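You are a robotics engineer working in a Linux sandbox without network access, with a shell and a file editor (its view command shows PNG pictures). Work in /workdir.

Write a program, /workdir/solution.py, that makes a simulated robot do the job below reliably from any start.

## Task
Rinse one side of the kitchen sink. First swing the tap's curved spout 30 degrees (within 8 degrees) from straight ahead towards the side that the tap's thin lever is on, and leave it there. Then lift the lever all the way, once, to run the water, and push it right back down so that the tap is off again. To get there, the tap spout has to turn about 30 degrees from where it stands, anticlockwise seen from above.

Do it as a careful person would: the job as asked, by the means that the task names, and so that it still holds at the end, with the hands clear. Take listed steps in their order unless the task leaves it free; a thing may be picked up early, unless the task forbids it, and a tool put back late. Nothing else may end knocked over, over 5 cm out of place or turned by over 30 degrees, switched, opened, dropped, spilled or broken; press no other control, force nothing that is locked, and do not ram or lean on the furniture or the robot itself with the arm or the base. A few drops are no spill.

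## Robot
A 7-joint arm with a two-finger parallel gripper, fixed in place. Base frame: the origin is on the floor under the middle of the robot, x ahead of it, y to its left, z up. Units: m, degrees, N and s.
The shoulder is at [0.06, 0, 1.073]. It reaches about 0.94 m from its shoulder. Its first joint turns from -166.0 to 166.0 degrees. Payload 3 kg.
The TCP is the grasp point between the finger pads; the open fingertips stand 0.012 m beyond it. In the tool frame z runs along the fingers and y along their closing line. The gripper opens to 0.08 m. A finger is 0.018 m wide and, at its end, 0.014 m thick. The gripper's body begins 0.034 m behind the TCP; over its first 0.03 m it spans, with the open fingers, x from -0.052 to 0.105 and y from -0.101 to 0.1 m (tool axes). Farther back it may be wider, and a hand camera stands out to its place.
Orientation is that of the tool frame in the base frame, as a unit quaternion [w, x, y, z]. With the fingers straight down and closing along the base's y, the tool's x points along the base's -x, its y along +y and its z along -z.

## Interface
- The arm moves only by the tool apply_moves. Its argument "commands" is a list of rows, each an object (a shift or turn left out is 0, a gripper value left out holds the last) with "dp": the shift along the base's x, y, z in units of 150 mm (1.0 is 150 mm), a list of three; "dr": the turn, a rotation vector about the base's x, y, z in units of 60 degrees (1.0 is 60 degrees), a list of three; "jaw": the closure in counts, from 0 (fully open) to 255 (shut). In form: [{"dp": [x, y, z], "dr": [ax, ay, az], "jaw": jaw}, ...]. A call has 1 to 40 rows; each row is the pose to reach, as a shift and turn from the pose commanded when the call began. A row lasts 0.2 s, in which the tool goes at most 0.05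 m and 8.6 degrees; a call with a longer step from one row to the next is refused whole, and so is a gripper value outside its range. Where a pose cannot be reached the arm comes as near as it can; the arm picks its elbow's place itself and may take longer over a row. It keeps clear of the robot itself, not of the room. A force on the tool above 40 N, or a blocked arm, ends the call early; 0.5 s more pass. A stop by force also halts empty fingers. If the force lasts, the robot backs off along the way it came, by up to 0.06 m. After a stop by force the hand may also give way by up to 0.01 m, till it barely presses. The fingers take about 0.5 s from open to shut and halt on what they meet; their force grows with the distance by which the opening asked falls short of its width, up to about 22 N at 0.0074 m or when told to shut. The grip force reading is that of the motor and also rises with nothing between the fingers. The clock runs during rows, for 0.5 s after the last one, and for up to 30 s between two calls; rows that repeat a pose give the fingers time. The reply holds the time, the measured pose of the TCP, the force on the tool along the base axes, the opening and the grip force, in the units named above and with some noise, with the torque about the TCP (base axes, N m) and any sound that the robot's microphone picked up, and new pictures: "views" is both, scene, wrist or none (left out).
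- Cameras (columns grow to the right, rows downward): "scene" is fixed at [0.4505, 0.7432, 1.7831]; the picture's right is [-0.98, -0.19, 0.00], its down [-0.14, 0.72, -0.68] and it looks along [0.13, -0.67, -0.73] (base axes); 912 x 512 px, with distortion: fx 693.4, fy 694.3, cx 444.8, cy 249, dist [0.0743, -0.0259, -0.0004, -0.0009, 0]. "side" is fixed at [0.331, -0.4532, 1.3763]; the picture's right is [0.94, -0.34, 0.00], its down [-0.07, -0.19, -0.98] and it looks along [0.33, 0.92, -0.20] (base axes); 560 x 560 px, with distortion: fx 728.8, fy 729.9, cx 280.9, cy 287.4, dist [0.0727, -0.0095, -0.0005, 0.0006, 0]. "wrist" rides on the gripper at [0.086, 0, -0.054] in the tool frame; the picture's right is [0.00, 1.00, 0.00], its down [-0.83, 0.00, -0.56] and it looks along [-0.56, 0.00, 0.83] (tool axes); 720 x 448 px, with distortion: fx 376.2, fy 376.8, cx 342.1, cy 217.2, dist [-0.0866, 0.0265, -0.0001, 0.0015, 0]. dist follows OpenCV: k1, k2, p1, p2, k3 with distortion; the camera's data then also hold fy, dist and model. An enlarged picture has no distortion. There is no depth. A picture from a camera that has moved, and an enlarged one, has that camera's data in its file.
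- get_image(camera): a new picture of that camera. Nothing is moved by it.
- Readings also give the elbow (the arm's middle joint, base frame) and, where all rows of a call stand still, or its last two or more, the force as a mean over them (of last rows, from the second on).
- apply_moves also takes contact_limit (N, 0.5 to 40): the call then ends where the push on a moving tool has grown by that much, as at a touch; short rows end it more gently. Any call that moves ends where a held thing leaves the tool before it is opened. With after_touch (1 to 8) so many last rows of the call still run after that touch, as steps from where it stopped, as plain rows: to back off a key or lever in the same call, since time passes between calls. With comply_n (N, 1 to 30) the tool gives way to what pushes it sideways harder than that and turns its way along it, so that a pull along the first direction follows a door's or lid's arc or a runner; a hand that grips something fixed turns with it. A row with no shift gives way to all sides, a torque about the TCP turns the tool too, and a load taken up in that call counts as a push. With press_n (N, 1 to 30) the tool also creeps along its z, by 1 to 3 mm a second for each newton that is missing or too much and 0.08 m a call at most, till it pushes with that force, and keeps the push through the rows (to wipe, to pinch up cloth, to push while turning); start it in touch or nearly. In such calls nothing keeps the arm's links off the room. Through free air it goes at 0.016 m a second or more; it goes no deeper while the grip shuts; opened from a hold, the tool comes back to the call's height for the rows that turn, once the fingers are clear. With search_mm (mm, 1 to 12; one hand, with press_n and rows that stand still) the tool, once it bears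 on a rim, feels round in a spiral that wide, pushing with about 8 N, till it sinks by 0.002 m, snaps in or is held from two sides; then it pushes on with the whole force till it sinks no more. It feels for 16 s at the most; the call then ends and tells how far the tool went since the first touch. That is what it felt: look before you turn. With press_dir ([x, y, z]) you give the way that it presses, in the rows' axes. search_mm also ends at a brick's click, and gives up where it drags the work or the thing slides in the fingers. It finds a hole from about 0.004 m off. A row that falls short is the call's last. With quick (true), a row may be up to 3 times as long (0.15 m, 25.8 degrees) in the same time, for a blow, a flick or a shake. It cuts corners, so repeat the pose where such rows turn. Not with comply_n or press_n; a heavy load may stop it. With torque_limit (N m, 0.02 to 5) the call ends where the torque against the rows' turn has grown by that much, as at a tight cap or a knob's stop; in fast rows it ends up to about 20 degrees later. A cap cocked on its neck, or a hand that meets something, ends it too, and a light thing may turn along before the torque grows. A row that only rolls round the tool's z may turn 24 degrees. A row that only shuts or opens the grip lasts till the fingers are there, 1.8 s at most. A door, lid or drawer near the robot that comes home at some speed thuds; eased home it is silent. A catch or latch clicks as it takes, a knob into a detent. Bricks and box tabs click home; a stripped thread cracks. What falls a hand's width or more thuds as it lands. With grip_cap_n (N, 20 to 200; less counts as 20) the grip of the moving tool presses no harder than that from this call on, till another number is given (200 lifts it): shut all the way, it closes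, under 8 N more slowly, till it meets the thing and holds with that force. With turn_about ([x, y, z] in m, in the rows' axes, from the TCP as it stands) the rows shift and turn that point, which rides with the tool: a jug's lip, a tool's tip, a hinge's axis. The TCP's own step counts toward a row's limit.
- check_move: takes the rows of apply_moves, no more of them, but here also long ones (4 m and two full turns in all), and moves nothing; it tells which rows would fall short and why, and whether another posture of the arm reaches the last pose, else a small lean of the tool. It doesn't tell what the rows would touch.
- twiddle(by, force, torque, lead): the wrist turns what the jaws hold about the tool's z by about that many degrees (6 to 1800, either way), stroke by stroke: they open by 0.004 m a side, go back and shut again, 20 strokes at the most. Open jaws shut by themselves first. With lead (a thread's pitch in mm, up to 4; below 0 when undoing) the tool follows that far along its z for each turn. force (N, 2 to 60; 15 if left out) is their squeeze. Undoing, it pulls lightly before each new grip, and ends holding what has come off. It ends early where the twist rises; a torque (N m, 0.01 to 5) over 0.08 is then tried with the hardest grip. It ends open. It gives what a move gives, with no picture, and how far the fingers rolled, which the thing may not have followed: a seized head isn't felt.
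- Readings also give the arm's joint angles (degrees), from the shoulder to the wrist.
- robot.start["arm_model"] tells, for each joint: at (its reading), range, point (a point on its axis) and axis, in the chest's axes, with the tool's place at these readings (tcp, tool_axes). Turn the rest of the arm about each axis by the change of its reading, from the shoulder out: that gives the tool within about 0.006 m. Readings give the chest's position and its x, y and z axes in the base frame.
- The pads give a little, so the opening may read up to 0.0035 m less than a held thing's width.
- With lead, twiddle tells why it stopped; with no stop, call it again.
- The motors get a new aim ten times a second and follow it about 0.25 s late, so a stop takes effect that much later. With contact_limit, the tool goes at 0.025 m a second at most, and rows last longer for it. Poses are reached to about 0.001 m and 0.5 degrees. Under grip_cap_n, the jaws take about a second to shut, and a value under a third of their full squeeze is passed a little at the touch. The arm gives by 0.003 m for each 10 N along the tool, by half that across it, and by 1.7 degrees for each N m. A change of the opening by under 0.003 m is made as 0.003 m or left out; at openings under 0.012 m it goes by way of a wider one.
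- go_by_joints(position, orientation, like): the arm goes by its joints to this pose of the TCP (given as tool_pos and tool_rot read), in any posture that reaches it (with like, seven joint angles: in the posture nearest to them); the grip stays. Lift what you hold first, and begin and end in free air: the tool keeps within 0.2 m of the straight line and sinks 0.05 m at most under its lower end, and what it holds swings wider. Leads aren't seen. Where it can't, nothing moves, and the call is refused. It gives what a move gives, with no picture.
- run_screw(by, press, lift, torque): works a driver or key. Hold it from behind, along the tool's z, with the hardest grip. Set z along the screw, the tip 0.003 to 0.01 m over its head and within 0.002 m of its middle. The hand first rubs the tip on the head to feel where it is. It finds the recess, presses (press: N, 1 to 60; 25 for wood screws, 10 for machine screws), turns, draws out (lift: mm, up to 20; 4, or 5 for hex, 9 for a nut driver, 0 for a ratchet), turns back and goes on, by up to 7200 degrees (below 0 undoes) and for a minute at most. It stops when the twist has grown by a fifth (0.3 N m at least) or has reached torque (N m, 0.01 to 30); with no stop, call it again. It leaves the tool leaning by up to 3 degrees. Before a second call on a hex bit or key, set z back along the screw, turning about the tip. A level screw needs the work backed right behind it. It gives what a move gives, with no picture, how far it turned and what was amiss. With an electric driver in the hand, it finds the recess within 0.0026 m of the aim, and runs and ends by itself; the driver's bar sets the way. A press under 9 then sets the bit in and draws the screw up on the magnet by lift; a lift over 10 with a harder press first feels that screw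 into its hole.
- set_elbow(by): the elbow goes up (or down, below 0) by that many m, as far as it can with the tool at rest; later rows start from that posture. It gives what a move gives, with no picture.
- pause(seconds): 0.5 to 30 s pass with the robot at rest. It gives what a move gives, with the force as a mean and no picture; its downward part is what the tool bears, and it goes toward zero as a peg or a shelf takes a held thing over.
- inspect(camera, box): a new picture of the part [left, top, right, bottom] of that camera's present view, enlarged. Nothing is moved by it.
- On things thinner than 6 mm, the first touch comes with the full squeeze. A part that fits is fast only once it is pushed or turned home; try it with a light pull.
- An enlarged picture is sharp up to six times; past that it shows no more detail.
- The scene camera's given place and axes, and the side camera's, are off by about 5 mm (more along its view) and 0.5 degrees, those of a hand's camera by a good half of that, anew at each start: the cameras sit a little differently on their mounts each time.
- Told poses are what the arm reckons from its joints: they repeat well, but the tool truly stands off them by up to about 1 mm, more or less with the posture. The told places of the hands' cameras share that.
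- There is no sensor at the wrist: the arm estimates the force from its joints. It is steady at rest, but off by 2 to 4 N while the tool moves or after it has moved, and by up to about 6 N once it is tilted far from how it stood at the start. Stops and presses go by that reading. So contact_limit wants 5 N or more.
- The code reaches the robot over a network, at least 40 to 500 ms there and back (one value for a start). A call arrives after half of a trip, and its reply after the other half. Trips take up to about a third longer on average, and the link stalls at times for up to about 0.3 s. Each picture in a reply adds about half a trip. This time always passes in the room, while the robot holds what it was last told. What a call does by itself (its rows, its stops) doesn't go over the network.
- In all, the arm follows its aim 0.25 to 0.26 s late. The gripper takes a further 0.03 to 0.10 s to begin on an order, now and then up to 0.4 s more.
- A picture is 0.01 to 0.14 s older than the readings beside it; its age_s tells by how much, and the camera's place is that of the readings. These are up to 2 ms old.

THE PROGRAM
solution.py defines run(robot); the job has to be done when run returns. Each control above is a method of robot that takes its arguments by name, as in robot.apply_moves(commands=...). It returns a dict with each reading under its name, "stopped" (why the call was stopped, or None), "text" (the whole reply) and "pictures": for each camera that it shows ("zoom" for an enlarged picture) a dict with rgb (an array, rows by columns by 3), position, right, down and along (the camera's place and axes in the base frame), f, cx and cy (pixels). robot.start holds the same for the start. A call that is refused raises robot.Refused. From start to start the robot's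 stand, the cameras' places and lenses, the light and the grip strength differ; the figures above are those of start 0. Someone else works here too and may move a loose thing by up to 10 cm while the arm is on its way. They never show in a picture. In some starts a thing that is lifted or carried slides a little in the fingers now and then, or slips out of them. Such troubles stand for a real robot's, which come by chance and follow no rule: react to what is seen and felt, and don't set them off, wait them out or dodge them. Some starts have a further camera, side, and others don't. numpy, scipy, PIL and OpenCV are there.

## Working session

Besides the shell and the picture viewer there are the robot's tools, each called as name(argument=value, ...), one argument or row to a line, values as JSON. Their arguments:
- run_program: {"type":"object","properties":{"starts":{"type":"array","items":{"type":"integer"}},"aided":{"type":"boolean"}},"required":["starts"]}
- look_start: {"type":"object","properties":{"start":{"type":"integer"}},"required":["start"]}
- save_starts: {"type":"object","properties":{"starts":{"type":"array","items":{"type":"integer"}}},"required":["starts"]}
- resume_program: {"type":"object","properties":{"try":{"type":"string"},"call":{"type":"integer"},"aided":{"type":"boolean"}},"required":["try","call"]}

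Start 0 reads:
time: 0.0
tool_pos: [0.3253, 0.4484, 1.3172]
tool_rot: [0.0, 0.0, 1.0, 0.0]
force: [0.0, 0.0, 0.0]
wrist_torque: [0.0, 0.0, 0.0]
width: 0.0801
grasp_force: 0.2
joint angles: [56.8, -3.5, 2.4, 86.2, 0.2, 97.3, 59.3]
elbow: [0.091, 0.0541, 1.3929]
chest position: [0.0002, -0.0, 1.0728]
chest axes: [[1.0, 0.0, 0.0], [0.0, 1.0, 0.0], [0.0, 0.0, 1.0]]
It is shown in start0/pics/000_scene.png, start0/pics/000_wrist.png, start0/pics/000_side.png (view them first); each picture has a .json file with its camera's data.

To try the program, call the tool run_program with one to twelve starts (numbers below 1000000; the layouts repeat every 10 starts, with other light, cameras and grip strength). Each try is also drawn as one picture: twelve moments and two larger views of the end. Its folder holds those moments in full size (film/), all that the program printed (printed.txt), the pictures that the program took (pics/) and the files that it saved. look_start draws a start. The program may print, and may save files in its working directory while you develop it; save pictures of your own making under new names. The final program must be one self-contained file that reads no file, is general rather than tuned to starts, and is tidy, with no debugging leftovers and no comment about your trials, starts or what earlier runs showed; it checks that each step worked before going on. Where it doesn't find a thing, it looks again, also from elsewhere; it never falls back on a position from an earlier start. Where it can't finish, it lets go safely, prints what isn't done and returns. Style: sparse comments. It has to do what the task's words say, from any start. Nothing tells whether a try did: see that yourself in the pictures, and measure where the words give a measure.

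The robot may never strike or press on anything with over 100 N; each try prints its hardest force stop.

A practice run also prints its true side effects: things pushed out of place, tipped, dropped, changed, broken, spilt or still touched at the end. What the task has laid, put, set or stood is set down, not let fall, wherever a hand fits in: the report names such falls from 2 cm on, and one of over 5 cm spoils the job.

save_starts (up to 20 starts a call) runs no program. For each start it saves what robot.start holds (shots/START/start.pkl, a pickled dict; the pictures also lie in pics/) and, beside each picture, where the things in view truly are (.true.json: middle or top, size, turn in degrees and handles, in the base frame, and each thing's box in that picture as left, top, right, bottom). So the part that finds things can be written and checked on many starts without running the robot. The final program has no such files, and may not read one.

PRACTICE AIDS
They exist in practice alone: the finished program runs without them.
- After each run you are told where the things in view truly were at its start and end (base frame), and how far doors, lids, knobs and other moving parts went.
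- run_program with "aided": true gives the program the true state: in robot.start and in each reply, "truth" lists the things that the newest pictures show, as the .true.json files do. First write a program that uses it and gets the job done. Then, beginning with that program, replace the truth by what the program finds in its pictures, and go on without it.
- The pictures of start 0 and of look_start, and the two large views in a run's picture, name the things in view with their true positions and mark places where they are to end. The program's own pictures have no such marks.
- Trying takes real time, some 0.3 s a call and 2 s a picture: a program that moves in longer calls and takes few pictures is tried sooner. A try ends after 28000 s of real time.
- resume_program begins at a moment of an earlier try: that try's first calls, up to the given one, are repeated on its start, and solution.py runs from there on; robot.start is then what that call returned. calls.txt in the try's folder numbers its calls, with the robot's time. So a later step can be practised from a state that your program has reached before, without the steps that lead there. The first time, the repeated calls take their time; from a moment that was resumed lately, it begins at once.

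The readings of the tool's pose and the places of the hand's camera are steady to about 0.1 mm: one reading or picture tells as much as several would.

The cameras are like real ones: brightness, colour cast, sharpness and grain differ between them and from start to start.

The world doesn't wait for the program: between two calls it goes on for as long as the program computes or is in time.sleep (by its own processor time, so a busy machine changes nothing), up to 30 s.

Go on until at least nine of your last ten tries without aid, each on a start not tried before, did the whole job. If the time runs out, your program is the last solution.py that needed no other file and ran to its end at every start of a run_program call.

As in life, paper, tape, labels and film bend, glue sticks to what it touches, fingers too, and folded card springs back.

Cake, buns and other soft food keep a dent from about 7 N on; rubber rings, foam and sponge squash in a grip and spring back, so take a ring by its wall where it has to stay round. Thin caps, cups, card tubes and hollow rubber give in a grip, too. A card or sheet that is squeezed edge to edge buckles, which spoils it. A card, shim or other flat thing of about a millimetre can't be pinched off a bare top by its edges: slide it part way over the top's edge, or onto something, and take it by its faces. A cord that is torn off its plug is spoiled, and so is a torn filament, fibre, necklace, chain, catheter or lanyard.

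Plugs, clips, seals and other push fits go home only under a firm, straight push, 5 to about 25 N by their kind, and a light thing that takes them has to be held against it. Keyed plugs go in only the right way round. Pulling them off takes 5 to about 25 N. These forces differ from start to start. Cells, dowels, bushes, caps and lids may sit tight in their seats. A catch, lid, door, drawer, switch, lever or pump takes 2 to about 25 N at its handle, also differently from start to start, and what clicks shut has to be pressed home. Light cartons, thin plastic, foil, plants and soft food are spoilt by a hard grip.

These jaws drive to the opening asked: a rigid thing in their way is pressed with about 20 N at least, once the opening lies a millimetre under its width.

```bash
cd /workdir; ls -laR . | head -60; cat start0/pics/*.json; python3 -c "import sys,numpy,scipy,cv2;print(sys.version,numpy.__version__,scipy.__version__,cv2.__version__)"; nproc; free -g
```

```text
.:
total 16
drwxr-xr-x  4 agent agent 4096 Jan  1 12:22 .
drwxr-xr-x 22 root  root  4096 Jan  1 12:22 ..
drwxr-xr-x  2 agent agent 4096 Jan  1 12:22 pics
drwxr-xr-x  3 agent agent 4096 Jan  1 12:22 start0

./pics:
total 8
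drwxr-xr-x 2 agent agent 4096 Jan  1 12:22 .
drwxr-xr-x 4 agent agent 4096 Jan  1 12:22 ..

./start0:
total 12
drwxr-xr-x 3 agent agent 4096 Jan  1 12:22 .
drwxr-xr-x 4 agent agent 4096 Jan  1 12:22 ..
drwxr-xr-x 2 agent agent 4096 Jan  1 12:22 pics

./start0/pics:
total 1448
drwxr-xr-x 2 agent agent   4096 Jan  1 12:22 .
drwxr-xr-x 3 agent agent   4096 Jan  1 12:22 ..
-rw-r--r-- 1 agent agent    279 Jan  1  1970 000_scene.json
-rw-r--r-- 1 agent agent 643534 Jan  1  1970 000_scene.png
-rw-r--r-- 1 agent agent    275 Jan  1  1970 000_side.json
-rw-r--r-- 1 agent agent 414774 Jan  1  1970 000_side.png
-rw-r--r-- 1 agent agent    274 Jan  1  1970 000_wrist.json
-rw-r--r-- 1 agent agent 394387 Jan  1  1970 000_wrist.png
{"position": [0.4505, 0.7432, 1.7831], "right": [-0.9814, -0.1918, 0.0], "down": [-0.1409, 0.7211, -0.6784], "along": [0.1301, -0.6658, -0.7347], "f": 693.4, "cx": 444.8, "cy": 249.0, "fy": 694.3, "dist": [0.0743, -0.0259, -0.0004, -0.0009, 0], "model": "radial", "age_s": 0.086}{"position": [0.331, -0.4532, 1.3763], "right": [0.94, -0.3412, 0.0], "down": [-0.0692, -0.1905, -0.9792], "along": [0.3341, 0.9205, -0.2027], "f": 728.8, "cx": 280.9, "cy": 287.4, "fy": 729.9, "dist": [0.0727, -0.0095, -0.0005, 0.0006, 0], "model": "radial", "age_s": 0.093}{"position": [0.2384, 0.4496, 1.3699], "right": [-0.0002, 1.0, -0.0011], "down": [0.8272, 0.0008, 0.562], "along": [0.562, -0.0008, -0.8272], "f": 376.2, "cx": 342.1, "cy": 217.2, "fy": 376.8, "dist": [-0.0866, 0.0265, -0.0001, 0.0015, 0], "model": "radial", "age_s": 0.095}3.13.15 (main, Aug  5 2026, 12:25:43) [GCC 15.3.0] 2.3.5 1.16.1 4.12.0
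2
               total        used        free      shared  buff/cache   available
Mem:               3           0           3           0           0           3
Swap:              0           0           0
```

View /workdir/start0/pics/000_scene.png

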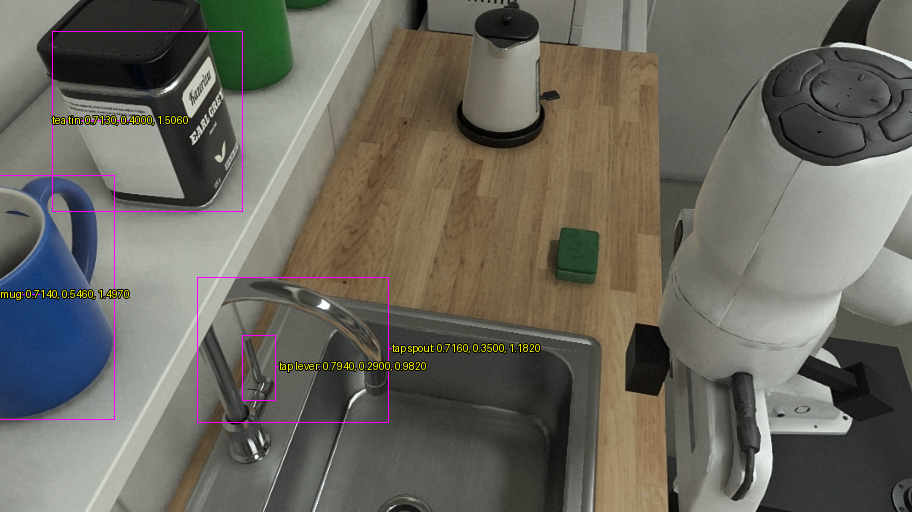

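View /workdir/start0/pics/000_wrist.png

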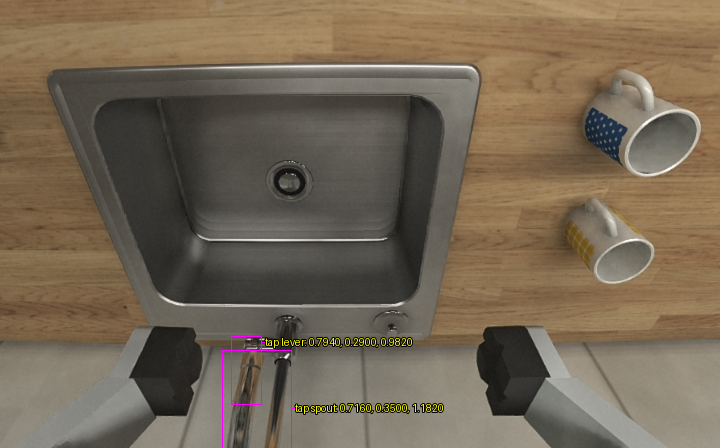

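View /workdir/start0/pics/000_side.png

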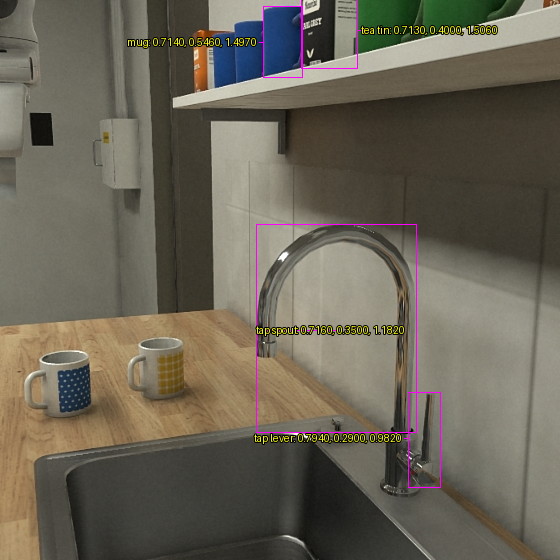

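save_starts(
  starts=[0,1,2,3,4,5,6,7,8,9,10,11,12,13,14,15,16,17,18,19],
)

```text
shots/0: start.pkl, pics/000_scene.true.json, pics/000_wrist.true.json, pics/000_side.true.json
shots/1: start.pkl, pics/000_scene.true.json, pics/000_wrist.true.json, pics/000_side.true.json
shots/2: start.pkl, pics/000_scene.true.json, pics/000_wrist.true.json, pics/000_side.true.json
shots/3: start.pkl, pics/000_scene.true.json, pics/000_wrist.true.json, pics/000_side.true.json
shots/4: start.pkl, pics/000_scene.true.json, pics/000_wrist.true.json, pics/000_side.true.json
shots/5: start.pkl, pics/000_scene.true.json, pics/000_wrist.true.json, pics/000_side.true.json
shots/6: start.pkl, pics/000_scene.true.json, pics/000_wrist.true.json, pics/000_side.true.json
shots/7: start.pkl, pics/000_scene.true.json, pics/000_wrist.true.json, pics/000_side.true.json
shots/8: start.pkl, pics/000_scene.true.json, pics/000_wrist.true.json, pics/000_side.true.json
shots/9: start.pkl, pics/000_scene.true.json, pics/000_wrist.true.json, pics/000_side.true.json
shots/10: start.pkl, pics/000_scene.true.json, pics/000_wrist.true.json, pics/000_side.true.json
shots/11: start.pkl, pics/000_scene.true.json, pics/000_wrist.true.json, pics/000_side.true.json
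shots/12: start.pkl, pics/000_scene.true.json, pics/000_wrist.true.json, pics/000_side.true.json
shots/13: start.pkl, pics/000_scene.true.json, pics/000_wrist.true.json, pics/000_side.true.json
shots/14: start.pkl, pics/000_scene.true.json, pics/000_wrist.true.json, pics/000_side.true.json
shots/15: start.pkl, pics/000_scene.true.json, pics/000_wrist.true.json, pics/000_side.true.json
shots/16: start.pkl, pics/000_scene.true.json, pics/000_wrist.true.json, pics/000_side.true.json
shots/17: start.pkl, pics/000_scene.true.json, pics/000_wrist.true.json, pics/000_side.true.json
shots/18: start.pkl, pics/000_scene.true.json, pics/000_wrist.true.json, pics/000_side.true.json
shots/19: start.pkl, pics/000_scene.true.json, pics/000_wrist.true.json, pics/000_side.true.json
```

```bash
cd /workdir; ls shots/0 shots/0/pics; cat shots/0/pics/*.true.json; python3 -c "
import pickle,numpy as np
d=pickle.load(open('shots/0/start.pkl','rb'))
for k,v in d.items():
    if k=='pictures':
        for c,p in v.items(): print(c,{a:(b.shape if hasattr(b,'shape') else b) for a,b in p.items()})
    else: print(k,v)
"
```

```text
shots/0:
pics
start.pkl

shots/0/pics:
000_scene.json
000_scene.png
000_scene.true.json
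000_side.json
000_side.png
000_side.true.json
000_wrist.json
000_wrist.png
000_wrist.true.json
{"time_s": 0.0, "things": [{"name": "tap spout", "centre": [0.716, 0.35, 1.182], "handles": [[0.604, 0.35, 1.146]], "moves": "turns", "axis": [0.0, 0.0, 1.0], "pivot": [0.794, 0.35, 1.002], "now": 0.0, "shut_open": [0.0, 60.0], "box": [197, 277, 388, 422]}, {"name": "tap lever", "centre": [0.794, 0.29, 0.982], "handles": [[0.794, 0.285, 1.048]], "moves": "turns", "axis": [0.0, -1.0, 0.0], "pivot": [0.794, 0.304, 0.962], "now": 0.0, "shut_open": [0.0, 40.0], "box": [242, 335, 275, 400]}, {"name": "tea tin", "centre": [0.713, 0.4, 1.506], "size": [0.074, 0.074, 0.113], "yaw": -87.0, "tilt": 0, "foot_top_z": [1.45, 1.563], "box": [52, 31, 242, 211]}, {"name": "mug", "centre": [0.714, 0.546, 1.497], "size": [0.116, 0.078, 0.095], "yaw": -92.0, "tilt": 0, "foot_top_z": [1.45, 1.545], "handles": [[0.712, 0.493, 1.505]], "box": [-36, 175, 114, 419]}]}{"time_s": 0.0, "things": [{"name": "tap spout", "centre": [0.716, 0.35, 1.182], "handles": [[0.604, 0.35, 1.146]], "moves": "turns", "axis": [0.0, 0.0, 1.0], "pivot": [0.794, 0.35, 1.002], "now": 0.0, "shut_open": [0.0, 60.0], "box": [256, 224, 416, 432]}, {"name": "tap lever", "centre": [0.794, 0.29, 0.982], "handles": [[0.794, 0.285, 1.048]], "moves": "turns", "axis": [0.0, -1.0, 0.0], "pivot": [0.794, 0.304, 0.962], "now": 0.0, "shut_open": [0.0, 40.0], "box": [408, 392, 440, 487]}, {"name": "tea tin", "centre": [0.713, 0.4, 1.506], "size": [0.074, 0.074, 0.113], "yaw": -87.0, "tilt": 0, "foot_top_z": [1.45, 1.563], "box": [301, -3, 357, 68]}, {"name": "mug", "centre": [0.714, 0.546, 1.497], "size": [0.116, 0.078, 0.095], "yaw": -92.0, "tilt": 0, "foot_top_z": [1.45, 1.545], "handles": [[0.712, 0.493, 1.505]], "box": [263, 6, 302, 77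]}]}{"time_s": 0.0, "things": [{"name": "tap spout", "centre": [0.716, 0.35, 1.182], "handles": [[0.604, 0.35, 1.146]], "moves": "turns", "axis": [0.0, 0.0, 1.0], "pivot": [0.794, 0.35, 1.002], "now": 0.0, "shut_open": [0.0, 60.0], "box": [222, 350, 291, 462]}, {"name": "tap lever", "centre": [0.794, 0.29, 0.982], "handles": [[0.794, 0.285, 1.048]], "moves": "turns", "axis": [0.0, -1.0, 0.0], "pivot": [0.794, 0.304, 0.962], "now": 0.0, "shut_open": [0.0, 40.0], "box": [231, 336, 261, 404]}, {"name": "tea tin", "centre": [0.713, 0.4, 1.506], "size": [0.074, 0.074, 0.113], "yaw": -87.0, "tilt": 0, "foot_top_z": [1.45, 1.563]}, {"name": "mug", "centre": [0.714, 0.546, 1.497], "size": [0.116, 0.078, 0.095], "yaw": -92.0, "tilt": 0, "foot_top_z": [1.45, 1.545], "handles": [[0.712, 0.493, 1.505]]}]}stopped None
text time: 0.0
tool_pos: [0.3253, 0.4484, 1.3172]
tool_rot: [0.0, 0.0, 1.0, 0.0]
force: [0.0, 0.0, 0.0]
wrist_torque: [0.0, 0.0, 0.0]
width: 0.0801
grasp_force: 0.2
joint angles: [56.8, -3.5, 2.4, 86.2, 0.2, 97.3, 59.3]
elbow: [0.091, 0.0541, 1.3929]
chest position: [0.0002, -0.0, 1.0728]
chest axes: [[1.0, 0.0, 0.0], [0.0, 1.0, 0.0], [0.0, 0.0, 1.0]]
time 0.0
tool_pos [0.3253, 0.4484, 1.3172]
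tool_rot [0.0, 0.0, 1.0, 0.0]
force [0.0, 0.0, 0.0]
wrist_torque [0.0, 0.0, 0.0]
width 0.0801
grasp_force 0.2
joint angles [56.8, -3.5, 2.4, 86.2, 0.2, 97.3, 59.3]
elbow [0.091, 0.0541, 1.3929]
chest position [0.0002, -0.0, 1.0728]
chest axes [[1.0, 0.0, 0.0], [0.0, 1.0, 0.0], [0.0, 0.0, 1.0]]
scene {'position': (3,), 'right': (3,), 'down': (3,), 'along': (3,), 'f': 693.4, 'cx': 444.8, 'cy': 249.0, 'fy': 694.3, 'dist': (5,), 'model': 'radial', 'age_s': 0.086, 'rgb': (512, 912, 3)}
wrist {'position': (3,), 'right': (3,), 'down': (3,), 'along': (3,), 'f': 376.2, 'cx': 342.1, 'cy': 217.2, 'fy': 376.8, 'dist': (5,), 'model': 'radial', 'age_s': 0.095, 'rgb': (448, 720, 3)}
side {'position': (3,), 'right': (3,), 'down': (3,), 'along': (3,), 'f': 728.8, 'cx': 280.9, 'cy': 287.4, 'fy': 729.9, 'dist': (5,), 'model': 'radial', 'age_s': 0.093, 'rgb': (560, 560, 3)}
arm_model {'at': [56.85, -3.53, 2.42, 86.23, 0.15, 97.35, 59.31], 'range': [[-164.0, 164.0], [-99.0, 99.0], [-164.0, 164.0], [6.0, 174.0], [-164.0, 164.0], [-33.0, 179.0], [-209.0, 119.0]], 'point': [[0.06, 0.0, 0.0], [0.06, 0.0, 0.0], [0.0493, -0.0163, 0.3154], [0.0914, 0.0545, 0.3205], [0.2804, 0.373, 0.4511], [0.2804, 0.373, 0.4511], [0.3253, 0.4486, 0.3441]], 'axis': [[0.0, 0.0, 1.0], [-0.8372, 0.5469, 0.0], [-0.0337, -0.0516, 0.9981], [-0.8595, 0.5111, -0.0026], [0.5067, 0.8527, 0.1271], [-0.8597, 0.5108, 0.0], [-0.0004, -0.0006, -1.0]], 'slides': [False, False, False, False, False, False, False], 'tcp': [0.3253, 0.4485, 0.2441], 'tool_axes': [[-1.0, 0.0005, 0.0004], [0.0005, 1.0, -0.0006], [-0.0004, -0.0006, -1.0]]}
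```

```bash
cd /workdir; python3 -c "
import pickle,numpy as np,json,glob
for s in range(20):
    d=pickle.load(open(f'shots/{s}/start.pkl','rb'))
    print(s,d['tool_pos'],d['tool_rot'],list(d['pictures']),d['chest_position'] if 'chest_position' in d else '')
    seen={}
    for f in glob.glob(f'shots/{s}/pics/*.true.json'):
        t=json.load(open(f))
        t=t if isinstance(t,list) else t.get('things',t)
        for o in t:
            if 'tap' in o['name']:
                seen[o['name']]={k:v for k,v in o.items() if k not in('box','name')}
    for k,v in seen.items(): print('   ',k,v)
"
```

```text
0 [0.3253, 0.4484, 1.3172] [0.0, 0.0, 1.0, 0.0] ['scene', 'wrist', 'side'] 
    tap spout {'centre': [0.716, 0.35, 1.182], 'handles': [[0.604, 0.35, 1.146]], 'moves': 'turns', 'axis': [0.0, 0.0, 1.0], 'pivot': [0.794, 0.35, 1.002], 'now': 0.0, 'shut_open': [0.0, 60.0]}
    tap lever {'centre': [0.794, 0.29, 0.982], 'handles': [[0.794, 0.285, 1.048]], 'moves': 'turns', 'axis': [0.0, -1.0, 0.0], 'pivot': [0.794, 0.304, 0.962], 'now': 0.0, 'shut_open': [0.0, 40.0]}
1 [0.3867, 0.1089, 1.2901] [0.002, 0.001, 1.0, 0.0] ['scene', 'wrist', 'side'] 
    tap spout {'centre': [0.716, 0.25, 1.182], 'handles': [[0.604, 0.25, 1.146]], 'moves': 'turns', 'axis': [0.0, 0.0, 1.0], 'pivot': [0.794, 0.25, 1.002], 'now': 0.0, 'shut_open': [0.0, 60.0]}
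    tap lever {'centre': [0.794, 0.19, 0.982], 'handles': [[0.794, 0.185, 1.048]], 'moves': 'turns', 'axis': [0.0, -1.0, 0.0], 'pivot': [0.794, 0.204, 0.962], 'now': 0.0, 'shut_open': [0.0, 40.0]}
2 [0.4268, 0.2306, 1.3061] [0.0, 0.0, 1.0, 0.0] ['scene', 'wrist', 'side'] 
    tap spout {'centre': [0.224, 0.789, 1.182], 'handles': [[0.144, 0.71, 1.146]], 'moves': 'turns', 'axis': [0.0, 0.0, 1.0], 'pivot': [0.279, 0.844, 1.002], 'now': 0.0, 'shut_open': [0.0, 60.0]}
    tap lever {'centre': [0.321, 0.802, 0.982], 'handles': [[0.325, 0.798, 1.048]], 'moves': 'turns', 'axis': [0.71, -0.71, 0.0], 'pivot': [0.311, 0.812, 0.962], 'now': 0.0, 'shut_open': [0.0, 40.0]}
3 [0.3327, 0.332, 1.2847] [0.0, 0.0, 1.0, 0.0] ['scene', 'wrist', 'side'] 
    tap spout {'centre': [0.716, 0.35, 1.182], 'handles': [[0.604, 0.35, 1.146]], 'moves': 'turns', 'axis': [0.0, 0.0, 1.0], 'pivot': [0.794, 0.35, 1.002], 'now': 0.0, 'shut_open': [0.0, 60.0]}
    tap lever {'centre': [0.794, 0.29, 0.982], 'handles': [[0.794, 0.285, 1.048]], 'moves': 'turns', 'axis': [0.0, -1.0, 0.0], 'pivot': [0.794, 0.304, 0.962], 'now': 0.0, 'shut_open': [0.0, 40.0]}
4 [0.4253, 0.0794, 1.3794] [-0.001, 0.0, 1.0, 0.001] ['scene', 'wrist', 'side'] 
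    tap spout {'centre': [0.716, 0.25, 1.182], 'handles': [[0.604, 0.25, 1.146]], 'moves': 'turns', 'axis': [0.0, 0.0, 1.0], 'pivot': [0.794, 0.25, 1.002], 'now': 0.0, 'shut_open': [0.0, 60.0]}
    tap lever {'centre': [0.794, 0.19, 0.982], 'handles': [[0.794, 0.185, 1.048]], 'moves': 'turns', 'axis': [0.0, -1.0, 0.0], 'pivot': [0.794, 0.204, 0.962], 'now': 0.0, 'shut_open': [0.0, 40.0]}
5 [0.3782, 0.2868, 1.3409] [0.0, 0.0, 1.0, 0.0] ['scene', 'wrist', 'side'] 
    tap spout {'centre': [0.224, 0.789, 1.182], 'handles': [[0.144, 0.71, 1.146]], 'moves': 'turns', 'axis': [0.0, 0.0, 1.0], 'pivot': [0.279, 0.844, 1.002], 'now': 0.0, 'shut_open': [0.0, 60.0]}
    tap lever {'centre': [0.321, 0.802, 0.982], 'handles': [[0.325, 0.798, 1.048]], 'moves': 'turns', 'axis': [0.71, -0.71, 0.0], 'pivot': [0.311, 0.812, 0.962], 'now': 0.0, 'shut_open': [0.0, 40.0]}
6 [0.2892, 0.2846, 1.3605] [0.001, 0.002, 1.0, -0.001] ['scene', 'wrist', 'side'] 
    tap spout {'centre': [0.716, 0.35, 1.182], 'handles': [[0.604, 0.35, 1.146]], 'moves': 'turns', 'axis': [0.0, 0.0, 1.0], 'pivot': [0.794, 0.35, 1.002], 'now': 0.0, 'shut_open': [0.0, 60.0]}
    tap lever {'centre': [0.794, 0.29, 0.982], 'handles': [[0.794, 0.285, 1.048]], 'moves': 'turns', 'axis': [0.0, -1.0, 0.0], 'pivot': [0.794, 0.304, 0.962], 'now': 0.0, 'shut_open': [0.0, 40.0]}
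7 [0.4983, 0.1071, 1.2805] [0.0, -0.001, 1.0, 0.0] ['scene', 'wrist', 'side'] 
    tap spout {'centre': [0.716, 0.25, 1.182], 'handles': [[0.604, 0.25, 1.146]], 'moves': 'turns', 'axis': [0.0, 0.0, 1.0], 'pivot': [0.794, 0.25, 1.002], 'now': 0.0, 'shut_open': [0.0, 60.0]}
    tap lever {'centre': [0.794, 0.191, 0.982], 'handles': [[0.794, 0.185, 1.048]], 'moves': 'turns', 'axis': [0.0, -1.0, 0.0], 'pivot': [0.794, 0.204, 0.962], 'now': 0.0, 'shut_open': [0.0, 40.0]}
8 [0.182, 0.4453, 1.3104] [0.0, 0.0, 1.0, -0.001] ['scene', 'wrist', 'side'] 
    tap spout {'centre': [0.224, 0.789, 1.182], 'handles': [[0.144, 0.71, 1.146]], 'moves': 'turns', 'axis': [0.0, 0.0, 1.0], 'pivot': [0.279, 0.844, 1.002], 'now': 0.0, 'shut_open': [0.0, 60.0]}
    tap lever {'centre': [0.321, 0.802, 0.982], 'handles': [[0.325, 0.798, 1.048]], 'moves': 'turns', 'axis': [0.71, -0.71, 0.0], 'pivot': [0.311, 0.812, 0.962], 'now': 0.0, 'shut_open': [0.0, 40.0]}
9 [0.393, -0.0544, 1.3559] [0.0, -0.001, 1.0, 0.0] ['scene', 'wrist', 'side'] 
    tap spout {'centre': [0.716, 0.35, 1.182], 'handles': [[0.604, 0.35, 1.146]], 'moves': 'turns', 'axis': [0.0, 0.0, 1.0], 'pivot': [0.794, 0.35, 1.002], 'now': 0.0, 'shut_open': [0.0, 60.0]}
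    tap lever {'centre': [0.794, 0.291, 0.982], 'handles': [[0.794, 0.285, 1.048]], 'moves': 'turns', 'axis': [0.0, -1.0, 0.0], 'pivot': [0.794, 0.304, 0.962], 'now': 0.0, 'shut_open': [0.0, 40.0]}
10 [0.4084, -0.1774, 1.2947] [0.0, 0.0, 1.0, 0.0] ['scene', 'wrist', 'side'] 
    tap spout {'centre': [0.716, 0.35, 1.182], 'handles': [[0.604, 0.35, 1.146]], 'moves': 'turns', 'axis': [0.0, 0.0, 1.0], 'pivot': [0.794, 0.35, 1.002], 'now': 0.0, 'shut_open': [0.0, 60.0]}
    tap lever {'centre': [0.794, 0.29, 0.982], 'handles': [[0.794, 0.285, 1.048]], 'moves': 'turns', 'axis': [0.0, -1.0, 0.0], 'pivot': [0.794, 0.304, 0.962], 'now': 0.0, 'shut_open': [0.0, 40.0]}
11 [0.4335, -0.0273, 1.3722] [-0.001, -0.001, 1.0, 0.002] ['scene', 'wrist', 'side'] 
    tap spout {'centre': [0.716, 0.25, 1.182], 'handles': [[0.604, 0.25, 1.146]], 'moves': 'turns', 'axis': [0.0, 0.0, 1.0], 'pivot': [0.794, 0.25, 1.002], 'now': 0.0, 'shut_open': [0.0, 60.0]}
    tap lever {'centre': [0.794, 0.19, 0.982], 'handles': [[0.794, 0.185, 1.048]], 'moves': 'turns', 'axis': [0.0, -1.0, 0.0], 'pivot': [0.794, 0.204, 0.962], 'now': 0.0, 'shut_open': [0.0, 40.0]}
12 [0.0296, 0.4286, 1.3272] [0.0, 0.0, 1.0, 0.0] ['scene', 'wrist', 'side'] 
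    tap spout {'centre': [0.224, 0.789, 1.182], 'handles': [[0.144, 0.71, 1.146]], 'moves': 'turns', 'axis': [0.0, 0.0, 1.0], 'pivot': [0.279, 0.844, 1.002], 'now': 0.0, 'shut_open': [0.0, 60.0]}
    tap lever {'centre': [0.321, 0.802, 0.982], 'handles': [[0.325, 0.798, 1.048]], 'moves': 'turns', 'axis': [0.71, -0.71, 0.0], 'pivot': [0.311, 0.812, 0.962], 'now': 0.0, 'shut_open': [0.0, 40.0]}
13 [0.4041, -0.1499, 1.379] [0.0, 0.0, 1.0, 0.0] ['scene', 'wrist', 'side'] 
    tap spout {'centre': [0.716, 0.35, 1.182], 'handles': [[0.604, 0.35, 1.146]], 'moves': 'turns', 'axis': [0.0, 0.0, 1.0], 'pivot': [0.794, 0.35, 1.002], 'now': 0.0, 'shut_open': [0.0, 60.0]}
    tap lever {'centre': [0.794, 0.29, 0.982], 'handles': [[0.794, 0.285, 1.048]], 'moves': 'turns', 'axis': [0.0, -1.0, 0.0], 'pivot': [0.794, 0.304, 0.962], 'now': 0.0, 'shut_open': [0.0, 40.0]}
14 [0.5324, -0.0202, 1.2981] [0.0, -0.001, 1.0, 0.0] ['scene', 'wrist', 'side'] 
    tap spout {'centre': [0.716, 0.25, 1.182], 'handles': [[0.604, 0.25, 1.146]], 'moves': 'turns', 'axis': [0.0, 0.0, 1.0], 'pivot': [0.794, 0.25, 1.002], 'now': 0.0, 'shut_open': [0.0, 60.0]}
    tap lever {'centre': [0.794, 0.191, 0.982], 'handles': [[0.794, 0.185, 1.048]], 'moves': 'turns', 'axis': [0.0, -1.0, 0.0], 'pivot': [0.794, 0.204, 0.962], 'now': 0.0, 'shut_open': [0.0, 40.0]}
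15 [0.3301, 0.337, 1.3054] [0.0, 0.0, 1.0, 0.0] ['scene', 'wrist', 'side'] 
    tap spout {'centre': [0.224, 0.789, 1.182], 'handles': [[0.144, 0.71, 1.146]], 'moves': 'turns', 'axis': [0.0, 0.0, 1.0], 'pivot': [0.279, 0.844, 1.002], 'now': 0.0, 'shut_open': [0.0, 60.0]}
    tap lever {'centre': [0.321, 0.802, 0.982], 'handles': [[0.325, 0.798, 1.048]], 'moves': 'turns', 'axis': [0.71, -0.71, 0.0], 'pivot': [0.311, 0.812, 0.962], 'now': 0.0, 'shut_open': [0.0, 40.0]}
16 [0.4781, -0.1499, 1.3355] [0.0, 0.0, 1.0, 0.0] ['scene', 'wrist', 'side'] 
    tap spout {'centre': [0.716, 0.35, 1.182], 'handles': [[0.604, 0.35, 1.146]], 'moves': 'turns', 'axis': [0.0, 0.0, 1.0], 'pivot': [0.794, 0.35, 1.002], 'now': 0.0, 'shut_open': [0.0, 60.0]}
    tap lever {'centre': [0.794, 0.29, 0.982], 'handles': [[0.794, 0.285, 1.048]], 'moves': 'turns', 'axis': [0.0, -1.0, 0.0], 'pivot': [0.794, 0.304, 0.962], 'now': 0.0, 'shut_open': [0.0, 40.0]}
17 [0.413, 0.0297, 1.375] [0.001, 0.0, 1.0, 0.0] ['scene', 'wrist', 'side'] 
    tap spout {'centre': [0.716, 0.25, 1.182], 'handles': [[0.604, 0.25, 1.146]], 'moves': 'turns', 'axis': [0.0, 0.0, 1.0], 'pivot': [0.794, 0.25, 1.002], 'now': 0.0, 'shut_open': [0.0, 60.0]}
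    tap lever {'centre': [0.794, 0.19, 0.982], 'handles': [[0.794, 0.185, 1.048]], 'moves': 'turns', 'axis': [0.0, -1.0, 0.0], 'pivot': [0.794, 0.204, 0.962], 'now': 0.0, 'shut_open': [0.0, 40.0]}
18 [-0.0363, 0.5289, 1.318] [0.0, 0.0, 1.0, 0.001] ['scene', 'wrist', 'side'] 
    tap spout {'centre': [0.224, 0.789, 1.182], 'handles': [[0.144, 0.71, 1.146]], 'moves': 'turns', 'axis': [0.0, 0.0, 1.0], 'pivot': [0.279, 0.844, 1.002], 'now': 0.0, 'shut_open': [0.0, 60.0]}
    tap lever {'centre': [0.321, 0.802, 0.982], 'handles': [[0.325, 0.798, 1.048]], 'moves': 'turns', 'axis': [0.71, -0.71, 0.0], 'pivot': [0.311, 0.812, 0.962], 'now': 0.0, 'shut_open': [0.0, 40.0]}
19 [0.5317, -0.1119, 1.3403] [0.0, 0.0, 1.0, 0.0] ['scene', 'wrist', 'side'] 
    tap spout {'centre': [0.716, 0.35, 1.182], 'handles': [[0.604, 0.35, 1.146]], 'moves': 'turns', 'axis': [0.0, 0.0, 1.0], 'pivot': [0.794, 0.35, 1.002], 'now': 0.0, 'shut_open': [0.0, 60.0]}
    tap lever {'centre': [0.794, 0.291, 0.982], 'handles': [[0.794, 0.285, 1.048]], 'moves': 'turns', 'axis': [0.0, -1.0, 0.0], 'pivot': [0.794, 0.304, 0.962], 'now': 0.0, 'shut_open': [0.0, 40.0]}
```

```bash
cd /workdir; mkdir -p dev; cat > dev/mont.py <<'E'
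import pickle,numpy as np,cv2,sys
def mont(ims,cols,w):
    out=[]
    h=max(int(i.shape[0]*w/i.shape[1]) for i in ims)
    for i in ims:
        r=cv2.resize(i,(w,int(i.shape[0]*w/i.shape[1])),interpolation=cv2.INTER_AREA)
        o=np.zeros((h,w,3),np.uint8);o[:r.shape[0]]=r;out.append(o)
    while len(out)%cols: out.append(np.zeros_like(out[0]))
    return np.vstack([np.hstack(out[i:i+cols]) for i in range(0,len(out),cols)])
if __name__=='__main__':
    for cam,w,cols in(('scene',480,4),('wrist',480,4),('side',380,5)):
        ims=[]
        for s in range(20):
            d=pickle.load(open(f'shots/{s}/start.pkl','rb'))
            i=d['pictures'][cam]['rgb'][...,::-1].copy()
            cv2.putText(i,str(s),(10,40),0,1.3,(0,255,255),3)
            ims.append(i)
        cv2.imwrite(f'dev/m_{cam}.png',mont(ims,cols,w))
E
python3 dev/mont.py
python3 -c "
import pickle
for s in range(20):
    d=pickle.load(open(f'shots/{s}/start.pkl','rb'))
    print(s,d['chest position'],d['joint angles'])
    for c in ('scene','side'):
        p=d['pictures'][c]; print('   ',c,p['position'],p['along'],p['f'],p['rgb'].shape)
    p=d['pictures']['wrist']; print('   wrist',p['f'],p['rgb'].shape,p['dist'])
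"
```

```text
0 [0.0002, -0.0, 1.0728] [56.8, -3.5, 2.4, 86.2, 0.2, 97.3, 59.3]
    scene [0.4505 0.7432 1.7831] [ 0.1301 -0.6658 -0.7347] 693.4 (512, 912, 3)
    side [ 0.331  -0.4532  1.3763] [ 0.3341  0.9205 -0.2027] 728.8 (560, 560, 3)
   wrist 376.2 (448, 720, 3) [-0.0866  0.0265 -0.0001  0.0015  0.    ]
1 [-0.0, -0.0001, 1.073] [10.6, -36.1, 5.1, 120.3, 2.9, 95.5, 15.1]
    scene [0.2723 0.6229 1.6647] [ 0.4021 -0.7024 -0.5874] 693.4 (512, 912, 3)
    side [ 0.3526 -0.5416  1.4499] [ 0.2997  0.9104 -0.2853] 694.4 (560, 560, 3)
   wrist 376.2 (448, 720, 3) [-0.0866  0.0265 -0.0001  0.0015  0.    ]
2 [-0.0, -0.0001, 1.073] [27.7, -20.0, 3.5, 105.1, 1.2, 94.9, 31.0]
    scene [-0.2826  0.5584  1.7214] [ 0.7462 -0.0389 -0.6646] 693.4 (512, 912, 3)
    side [-1.098   1.0442  1.5353] [ 0.9184 -0.3188 -0.2342] 755.7 (560, 560, 3)
   wrist 376.2 (448, 720, 3) [-0.0866  0.0265 -0.0001  0.0015  0.    ]
3 [-0.0, -0.0001, 1.073] [47.2, -21.7, 2.6, 109.8, 1.0, 91.8, 49.7]
    scene [ 0.4145 -0.408   1.6137] [ 0.2236  0.8536 -0.4706] 693.4 (512, 912, 3)
    side [0.1756 0.8493 1.3623] [ 0.5192 -0.832  -0.1952] 755.7 (560, 560, 3)
   wrist 376.2 (448, 720, 3) [-0.0866  0.0265 -0.0001  0.0015  0.    ]
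4 [0.0, -0.0, 1.073] [2.5, -24.8, 6.4, 97.5, 2.9, 107.3, 9.1]
    scene [0.1704 0.5949 1.6142] [ 0.5533 -0.6613 -0.5065] 693.4 (512, 912, 3)
    side [ 0.7122 -0.6039  1.3055] [-0.1563  0.9778 -0.1397] 755.7 (560, 560, 3)
   wrist 376.2 (448, 720, 3) [-0.0866  0.0265 -0.0001  0.0015  0.    ]
5 [-0.0001, 0.0001, 1.0731] [37.8, -18.7, 3.2, 98.5, 1.0, 100.2, 41.0]
    scene [-0.6709  0.4427  1.7808] [ 0.8581  0.0853 -0.5064] 693.4 (512, 912, 3)
    side [-0.3906  0.8673  1.38  ] [ 0.8831 -0.3971 -0.2499] 708.7 (560, 560, 3)
   wrist 376.2 (448, 720, 3) [-0.0866  0.0265 -0.0001  0.0015  0.    ]
6 [0.0, -0.0001, 1.0729] [39.8, -28.0, 7.4, 103.0, 3.5, 104.7, 47.4]
    scene [ 0.3563 -0.2427  1.7979] [ 0.2757  0.6637 -0.6953] 693.4 (512, 912, 3)
    side [0.0431 0.8015 1.3143] [ 0.6456 -0.7535 -0.1242] 755.7 (560, 560, 3)
   wrist 376.2 (448, 720, 3) [-0.0866  0.0265 -0.0001  0.0015  0.    ]
7 [-0.0001, -0.0002, 1.0731] [9.5, -18.1, 3.4, 107.2, 1.1, 90.9, 12.7]
    scene [ 0.321  -0.4446  1.6048] [ 0.3475  0.814  -0.4655] 693.4 (512, 912, 3)
    side [-1.2000e-03  5.6010e-01  1.3971e+00] [ 0.7775 -0.587  -0.2255] 755.7 (560, 560, 3)
   wrist 376.2 (448, 720, 3) [-0.0866  0.0265 -0.0001  0.0015  0.    ]
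8 [-0.0001, -0.0, 1.0728] [73.0, -14.7, 1.4, 99.4, 0.3, 95.4, 74.4]
    scene [-0.3365  0.5304  1.6749] [ 0.8034  0.0938 -0.588 ] 693.4 (512, 912, 3)
    side [0.7705 0.1238 1.4265] [-0.6975  0.6635 -0.2706] 755.7 (560, 560, 3)
   wrist 376.2 (448, 720, 3) [-0.0866  0.0265 -0.0001  0.0015  0.    ]
9 [-0.0001, -0.0001, 1.073] [-1.2, -32.6, -4.9, 107.4, -2.7, 105.1, -6.0]
    scene [-0.1326  0.7183  1.843 ] [ 0.6311 -0.5359 -0.5608] 693.4 (512, 912, 3)
    side [0.3701 0.8442 1.4535] [ 0.2803 -0.8939 -0.3499] 707.2 (560, 560, 3)
   wrist 376.2 (448, 720, 3) [-0.0866  0.0265 -0.0001  0.0015  0.    ]
10 [0.0, -0.0001, 1.0731] [-22.1, -27.8, -3.5, 113.5, -1.6, 94.2, -25.3]
    scene [-0.199   0.7035  1.775 ] [ 0.675  -0.5434 -0.4991] 693.4 (512, 912, 3)
    side [0.3846 0.8003 1.5051] [ 0.2676 -0.8612 -0.4321] 672.7 (560, 560, 3)
   wrist 376.2 (448, 720, 3) [-0.0866  0.0265 -0.0001  0.0015  0.    ]
11 [0.0, -0.0, 1.0731] [-0.8, -25.1, -2.3, 99.1, -0.9, 106.1, -3.2]
    scene [0.1997 0.456  1.7451] [ 0.5183 -0.5125 -0.6847] 693.4 (512, 912, 3)
    side [ 0.4665 -0.5741  1.488 ] [ 0.1546  0.9314 -0.3297] 710.5 (560, 560, 3)
   wrist 376.2 (448, 720, 3) [-0.0866  0.0265 -0.0001  0.0015  0.    ]
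12 [-0.0001, -0.0, 1.0731] [80.6, -19.7, 10.3, 101.2, 3.5, 98.2, 90.7]
    scene [0.556  0.0587 1.6479] [-0.4977  0.6989 -0.5137] 693.4 (512, 912, 3)
    side [-0.5248  0.4583  1.3706] [ 0.9667  0.1745 -0.1872] 755.7 (560, 560, 3)
   wrist 376.2 (448, 720, 3) [-0.0866  0.0265 -0.0001  0.0015  0.    ]
13 [0.0001, -0.0002, 1.0731] [-13.9, -24.7, -6.4, 97.4, -2.8, 107.1, -20.5]
    scene [-0.0722  0.8657  1.7597] [ 0.5644 -0.6718 -0.4797] 693.4 (512, 912, 3)
    side [ 0.6104 -1.0155  1.4983] [-0.0436  0.9733 -0.2254] 755.7 (560, 560, 3)
   wrist 376.2 (448, 720, 3) [-0.0866  0.0265 -0.0001  0.0015  0.    ]
14 [-0.0001, -0.0002, 1.0731] [0.0, -13.5, -2.1, 100.0, -0.5, 93.5, -2.1]
    scene [-0.2436  0.6342  1.7149] [ 0.7706 -0.4687 -0.4318] 693.4 (512, 912, 3)
    side [ 0.2981 -0.9342  1.3936] [ 0.2504  0.9504 -0.1846] 755.7 (560, 560, 3)
   wrist 376.2 (448, 720, 3) [-0.0866  0.0265 -0.0001  0.0015  0.    ]
15 [-0.0002, -0.0, 1.073] [47.6, -20.3, 2.8, 105.5, 1.0, 94.8, 50.3]
    scene [-0.3816  0.7377  2.0818] [ 0.5865 -0.1524 -0.7955] 693.4 (512, 912, 3)
    side [-0.4364  0.3085  1.3671] [ 0.9297  0.3179 -0.186 ] 732.6 (560, 560, 3)
   wrist 376.2 (448, 720, 3) [-0.0866  0.0265 -0.0001  0.0015  0.    ]
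16 [-0.0001, 0.0001, 1.0729] [-14.0, -16.4, -4.5, 97.0, -1.3, 99.3, -18.5]
    scene [0.2786 0.6921 1.6289] [ 0.4254 -0.7208 -0.5472] 693.4 (512, 912, 3)
    side [ 0.4799 -1.0051  1.4828] [ 0.0854  0.9735 -0.2123] 755.7 (560, 560, 3)
   wrist 376.2 (448, 720, 3) [-0.0866  0.0265 -0.0001  0.0015  0.    ]
17 [0.0001, 0.0001, 1.0729] [-0.1, -28.4, 3.1, 101.3, 1.5, 106.9, 3.1]
    scene [-0.0482  0.7653  1.8335] [ 0.5772 -0.6065 -0.5468] 693.4 (512, 912, 3)
    side [ 0.2777 -0.493   1.4914] [ 0.3961  0.858  -0.3271] 695.7 (560, 560, 3)
   wrist 376.2 (448, 720, 3) [-0.0866  0.0265 -0.0001  0.0015  0.    ]
18 [0.0002, 0.0, 1.073] [97.9, -0.4, 2.4, 82.3, 0.0, 98.0, 100.3]
    scene [-0.3584  0.8223  1.6195] [ 0.7777 -0.3209 -0.5405] 693.4 (512, 912, 3)
    side [ 0.6525 -0.0118  1.394 ] [-0.5631  0.7959 -0.2223] 737.8 (560, 560, 3)
   wrist 376.2 (448, 720, 3) [-0.0866  0.0265 -0.0001  0.0015  0.    ]
19 [0.0001, -0.0001, 1.073] [-10.6, -8.8, -2.4, 88.5, -0.4, 100.2, -13.1]
    scene [0.2297 0.7134 1.5677] [ 0.4935 -0.7305 -0.472 ] 693.4 (512, 912, 3)
    side [-0.3657  0.6703  1.4928] [ 0.8482 -0.4698 -0.2448] 755.7 (560, 560, 3)
   wrist 376.2 (448, 720, 3) [-0.0866  0.0265 -0.0001  0.0015  0.    ]
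```

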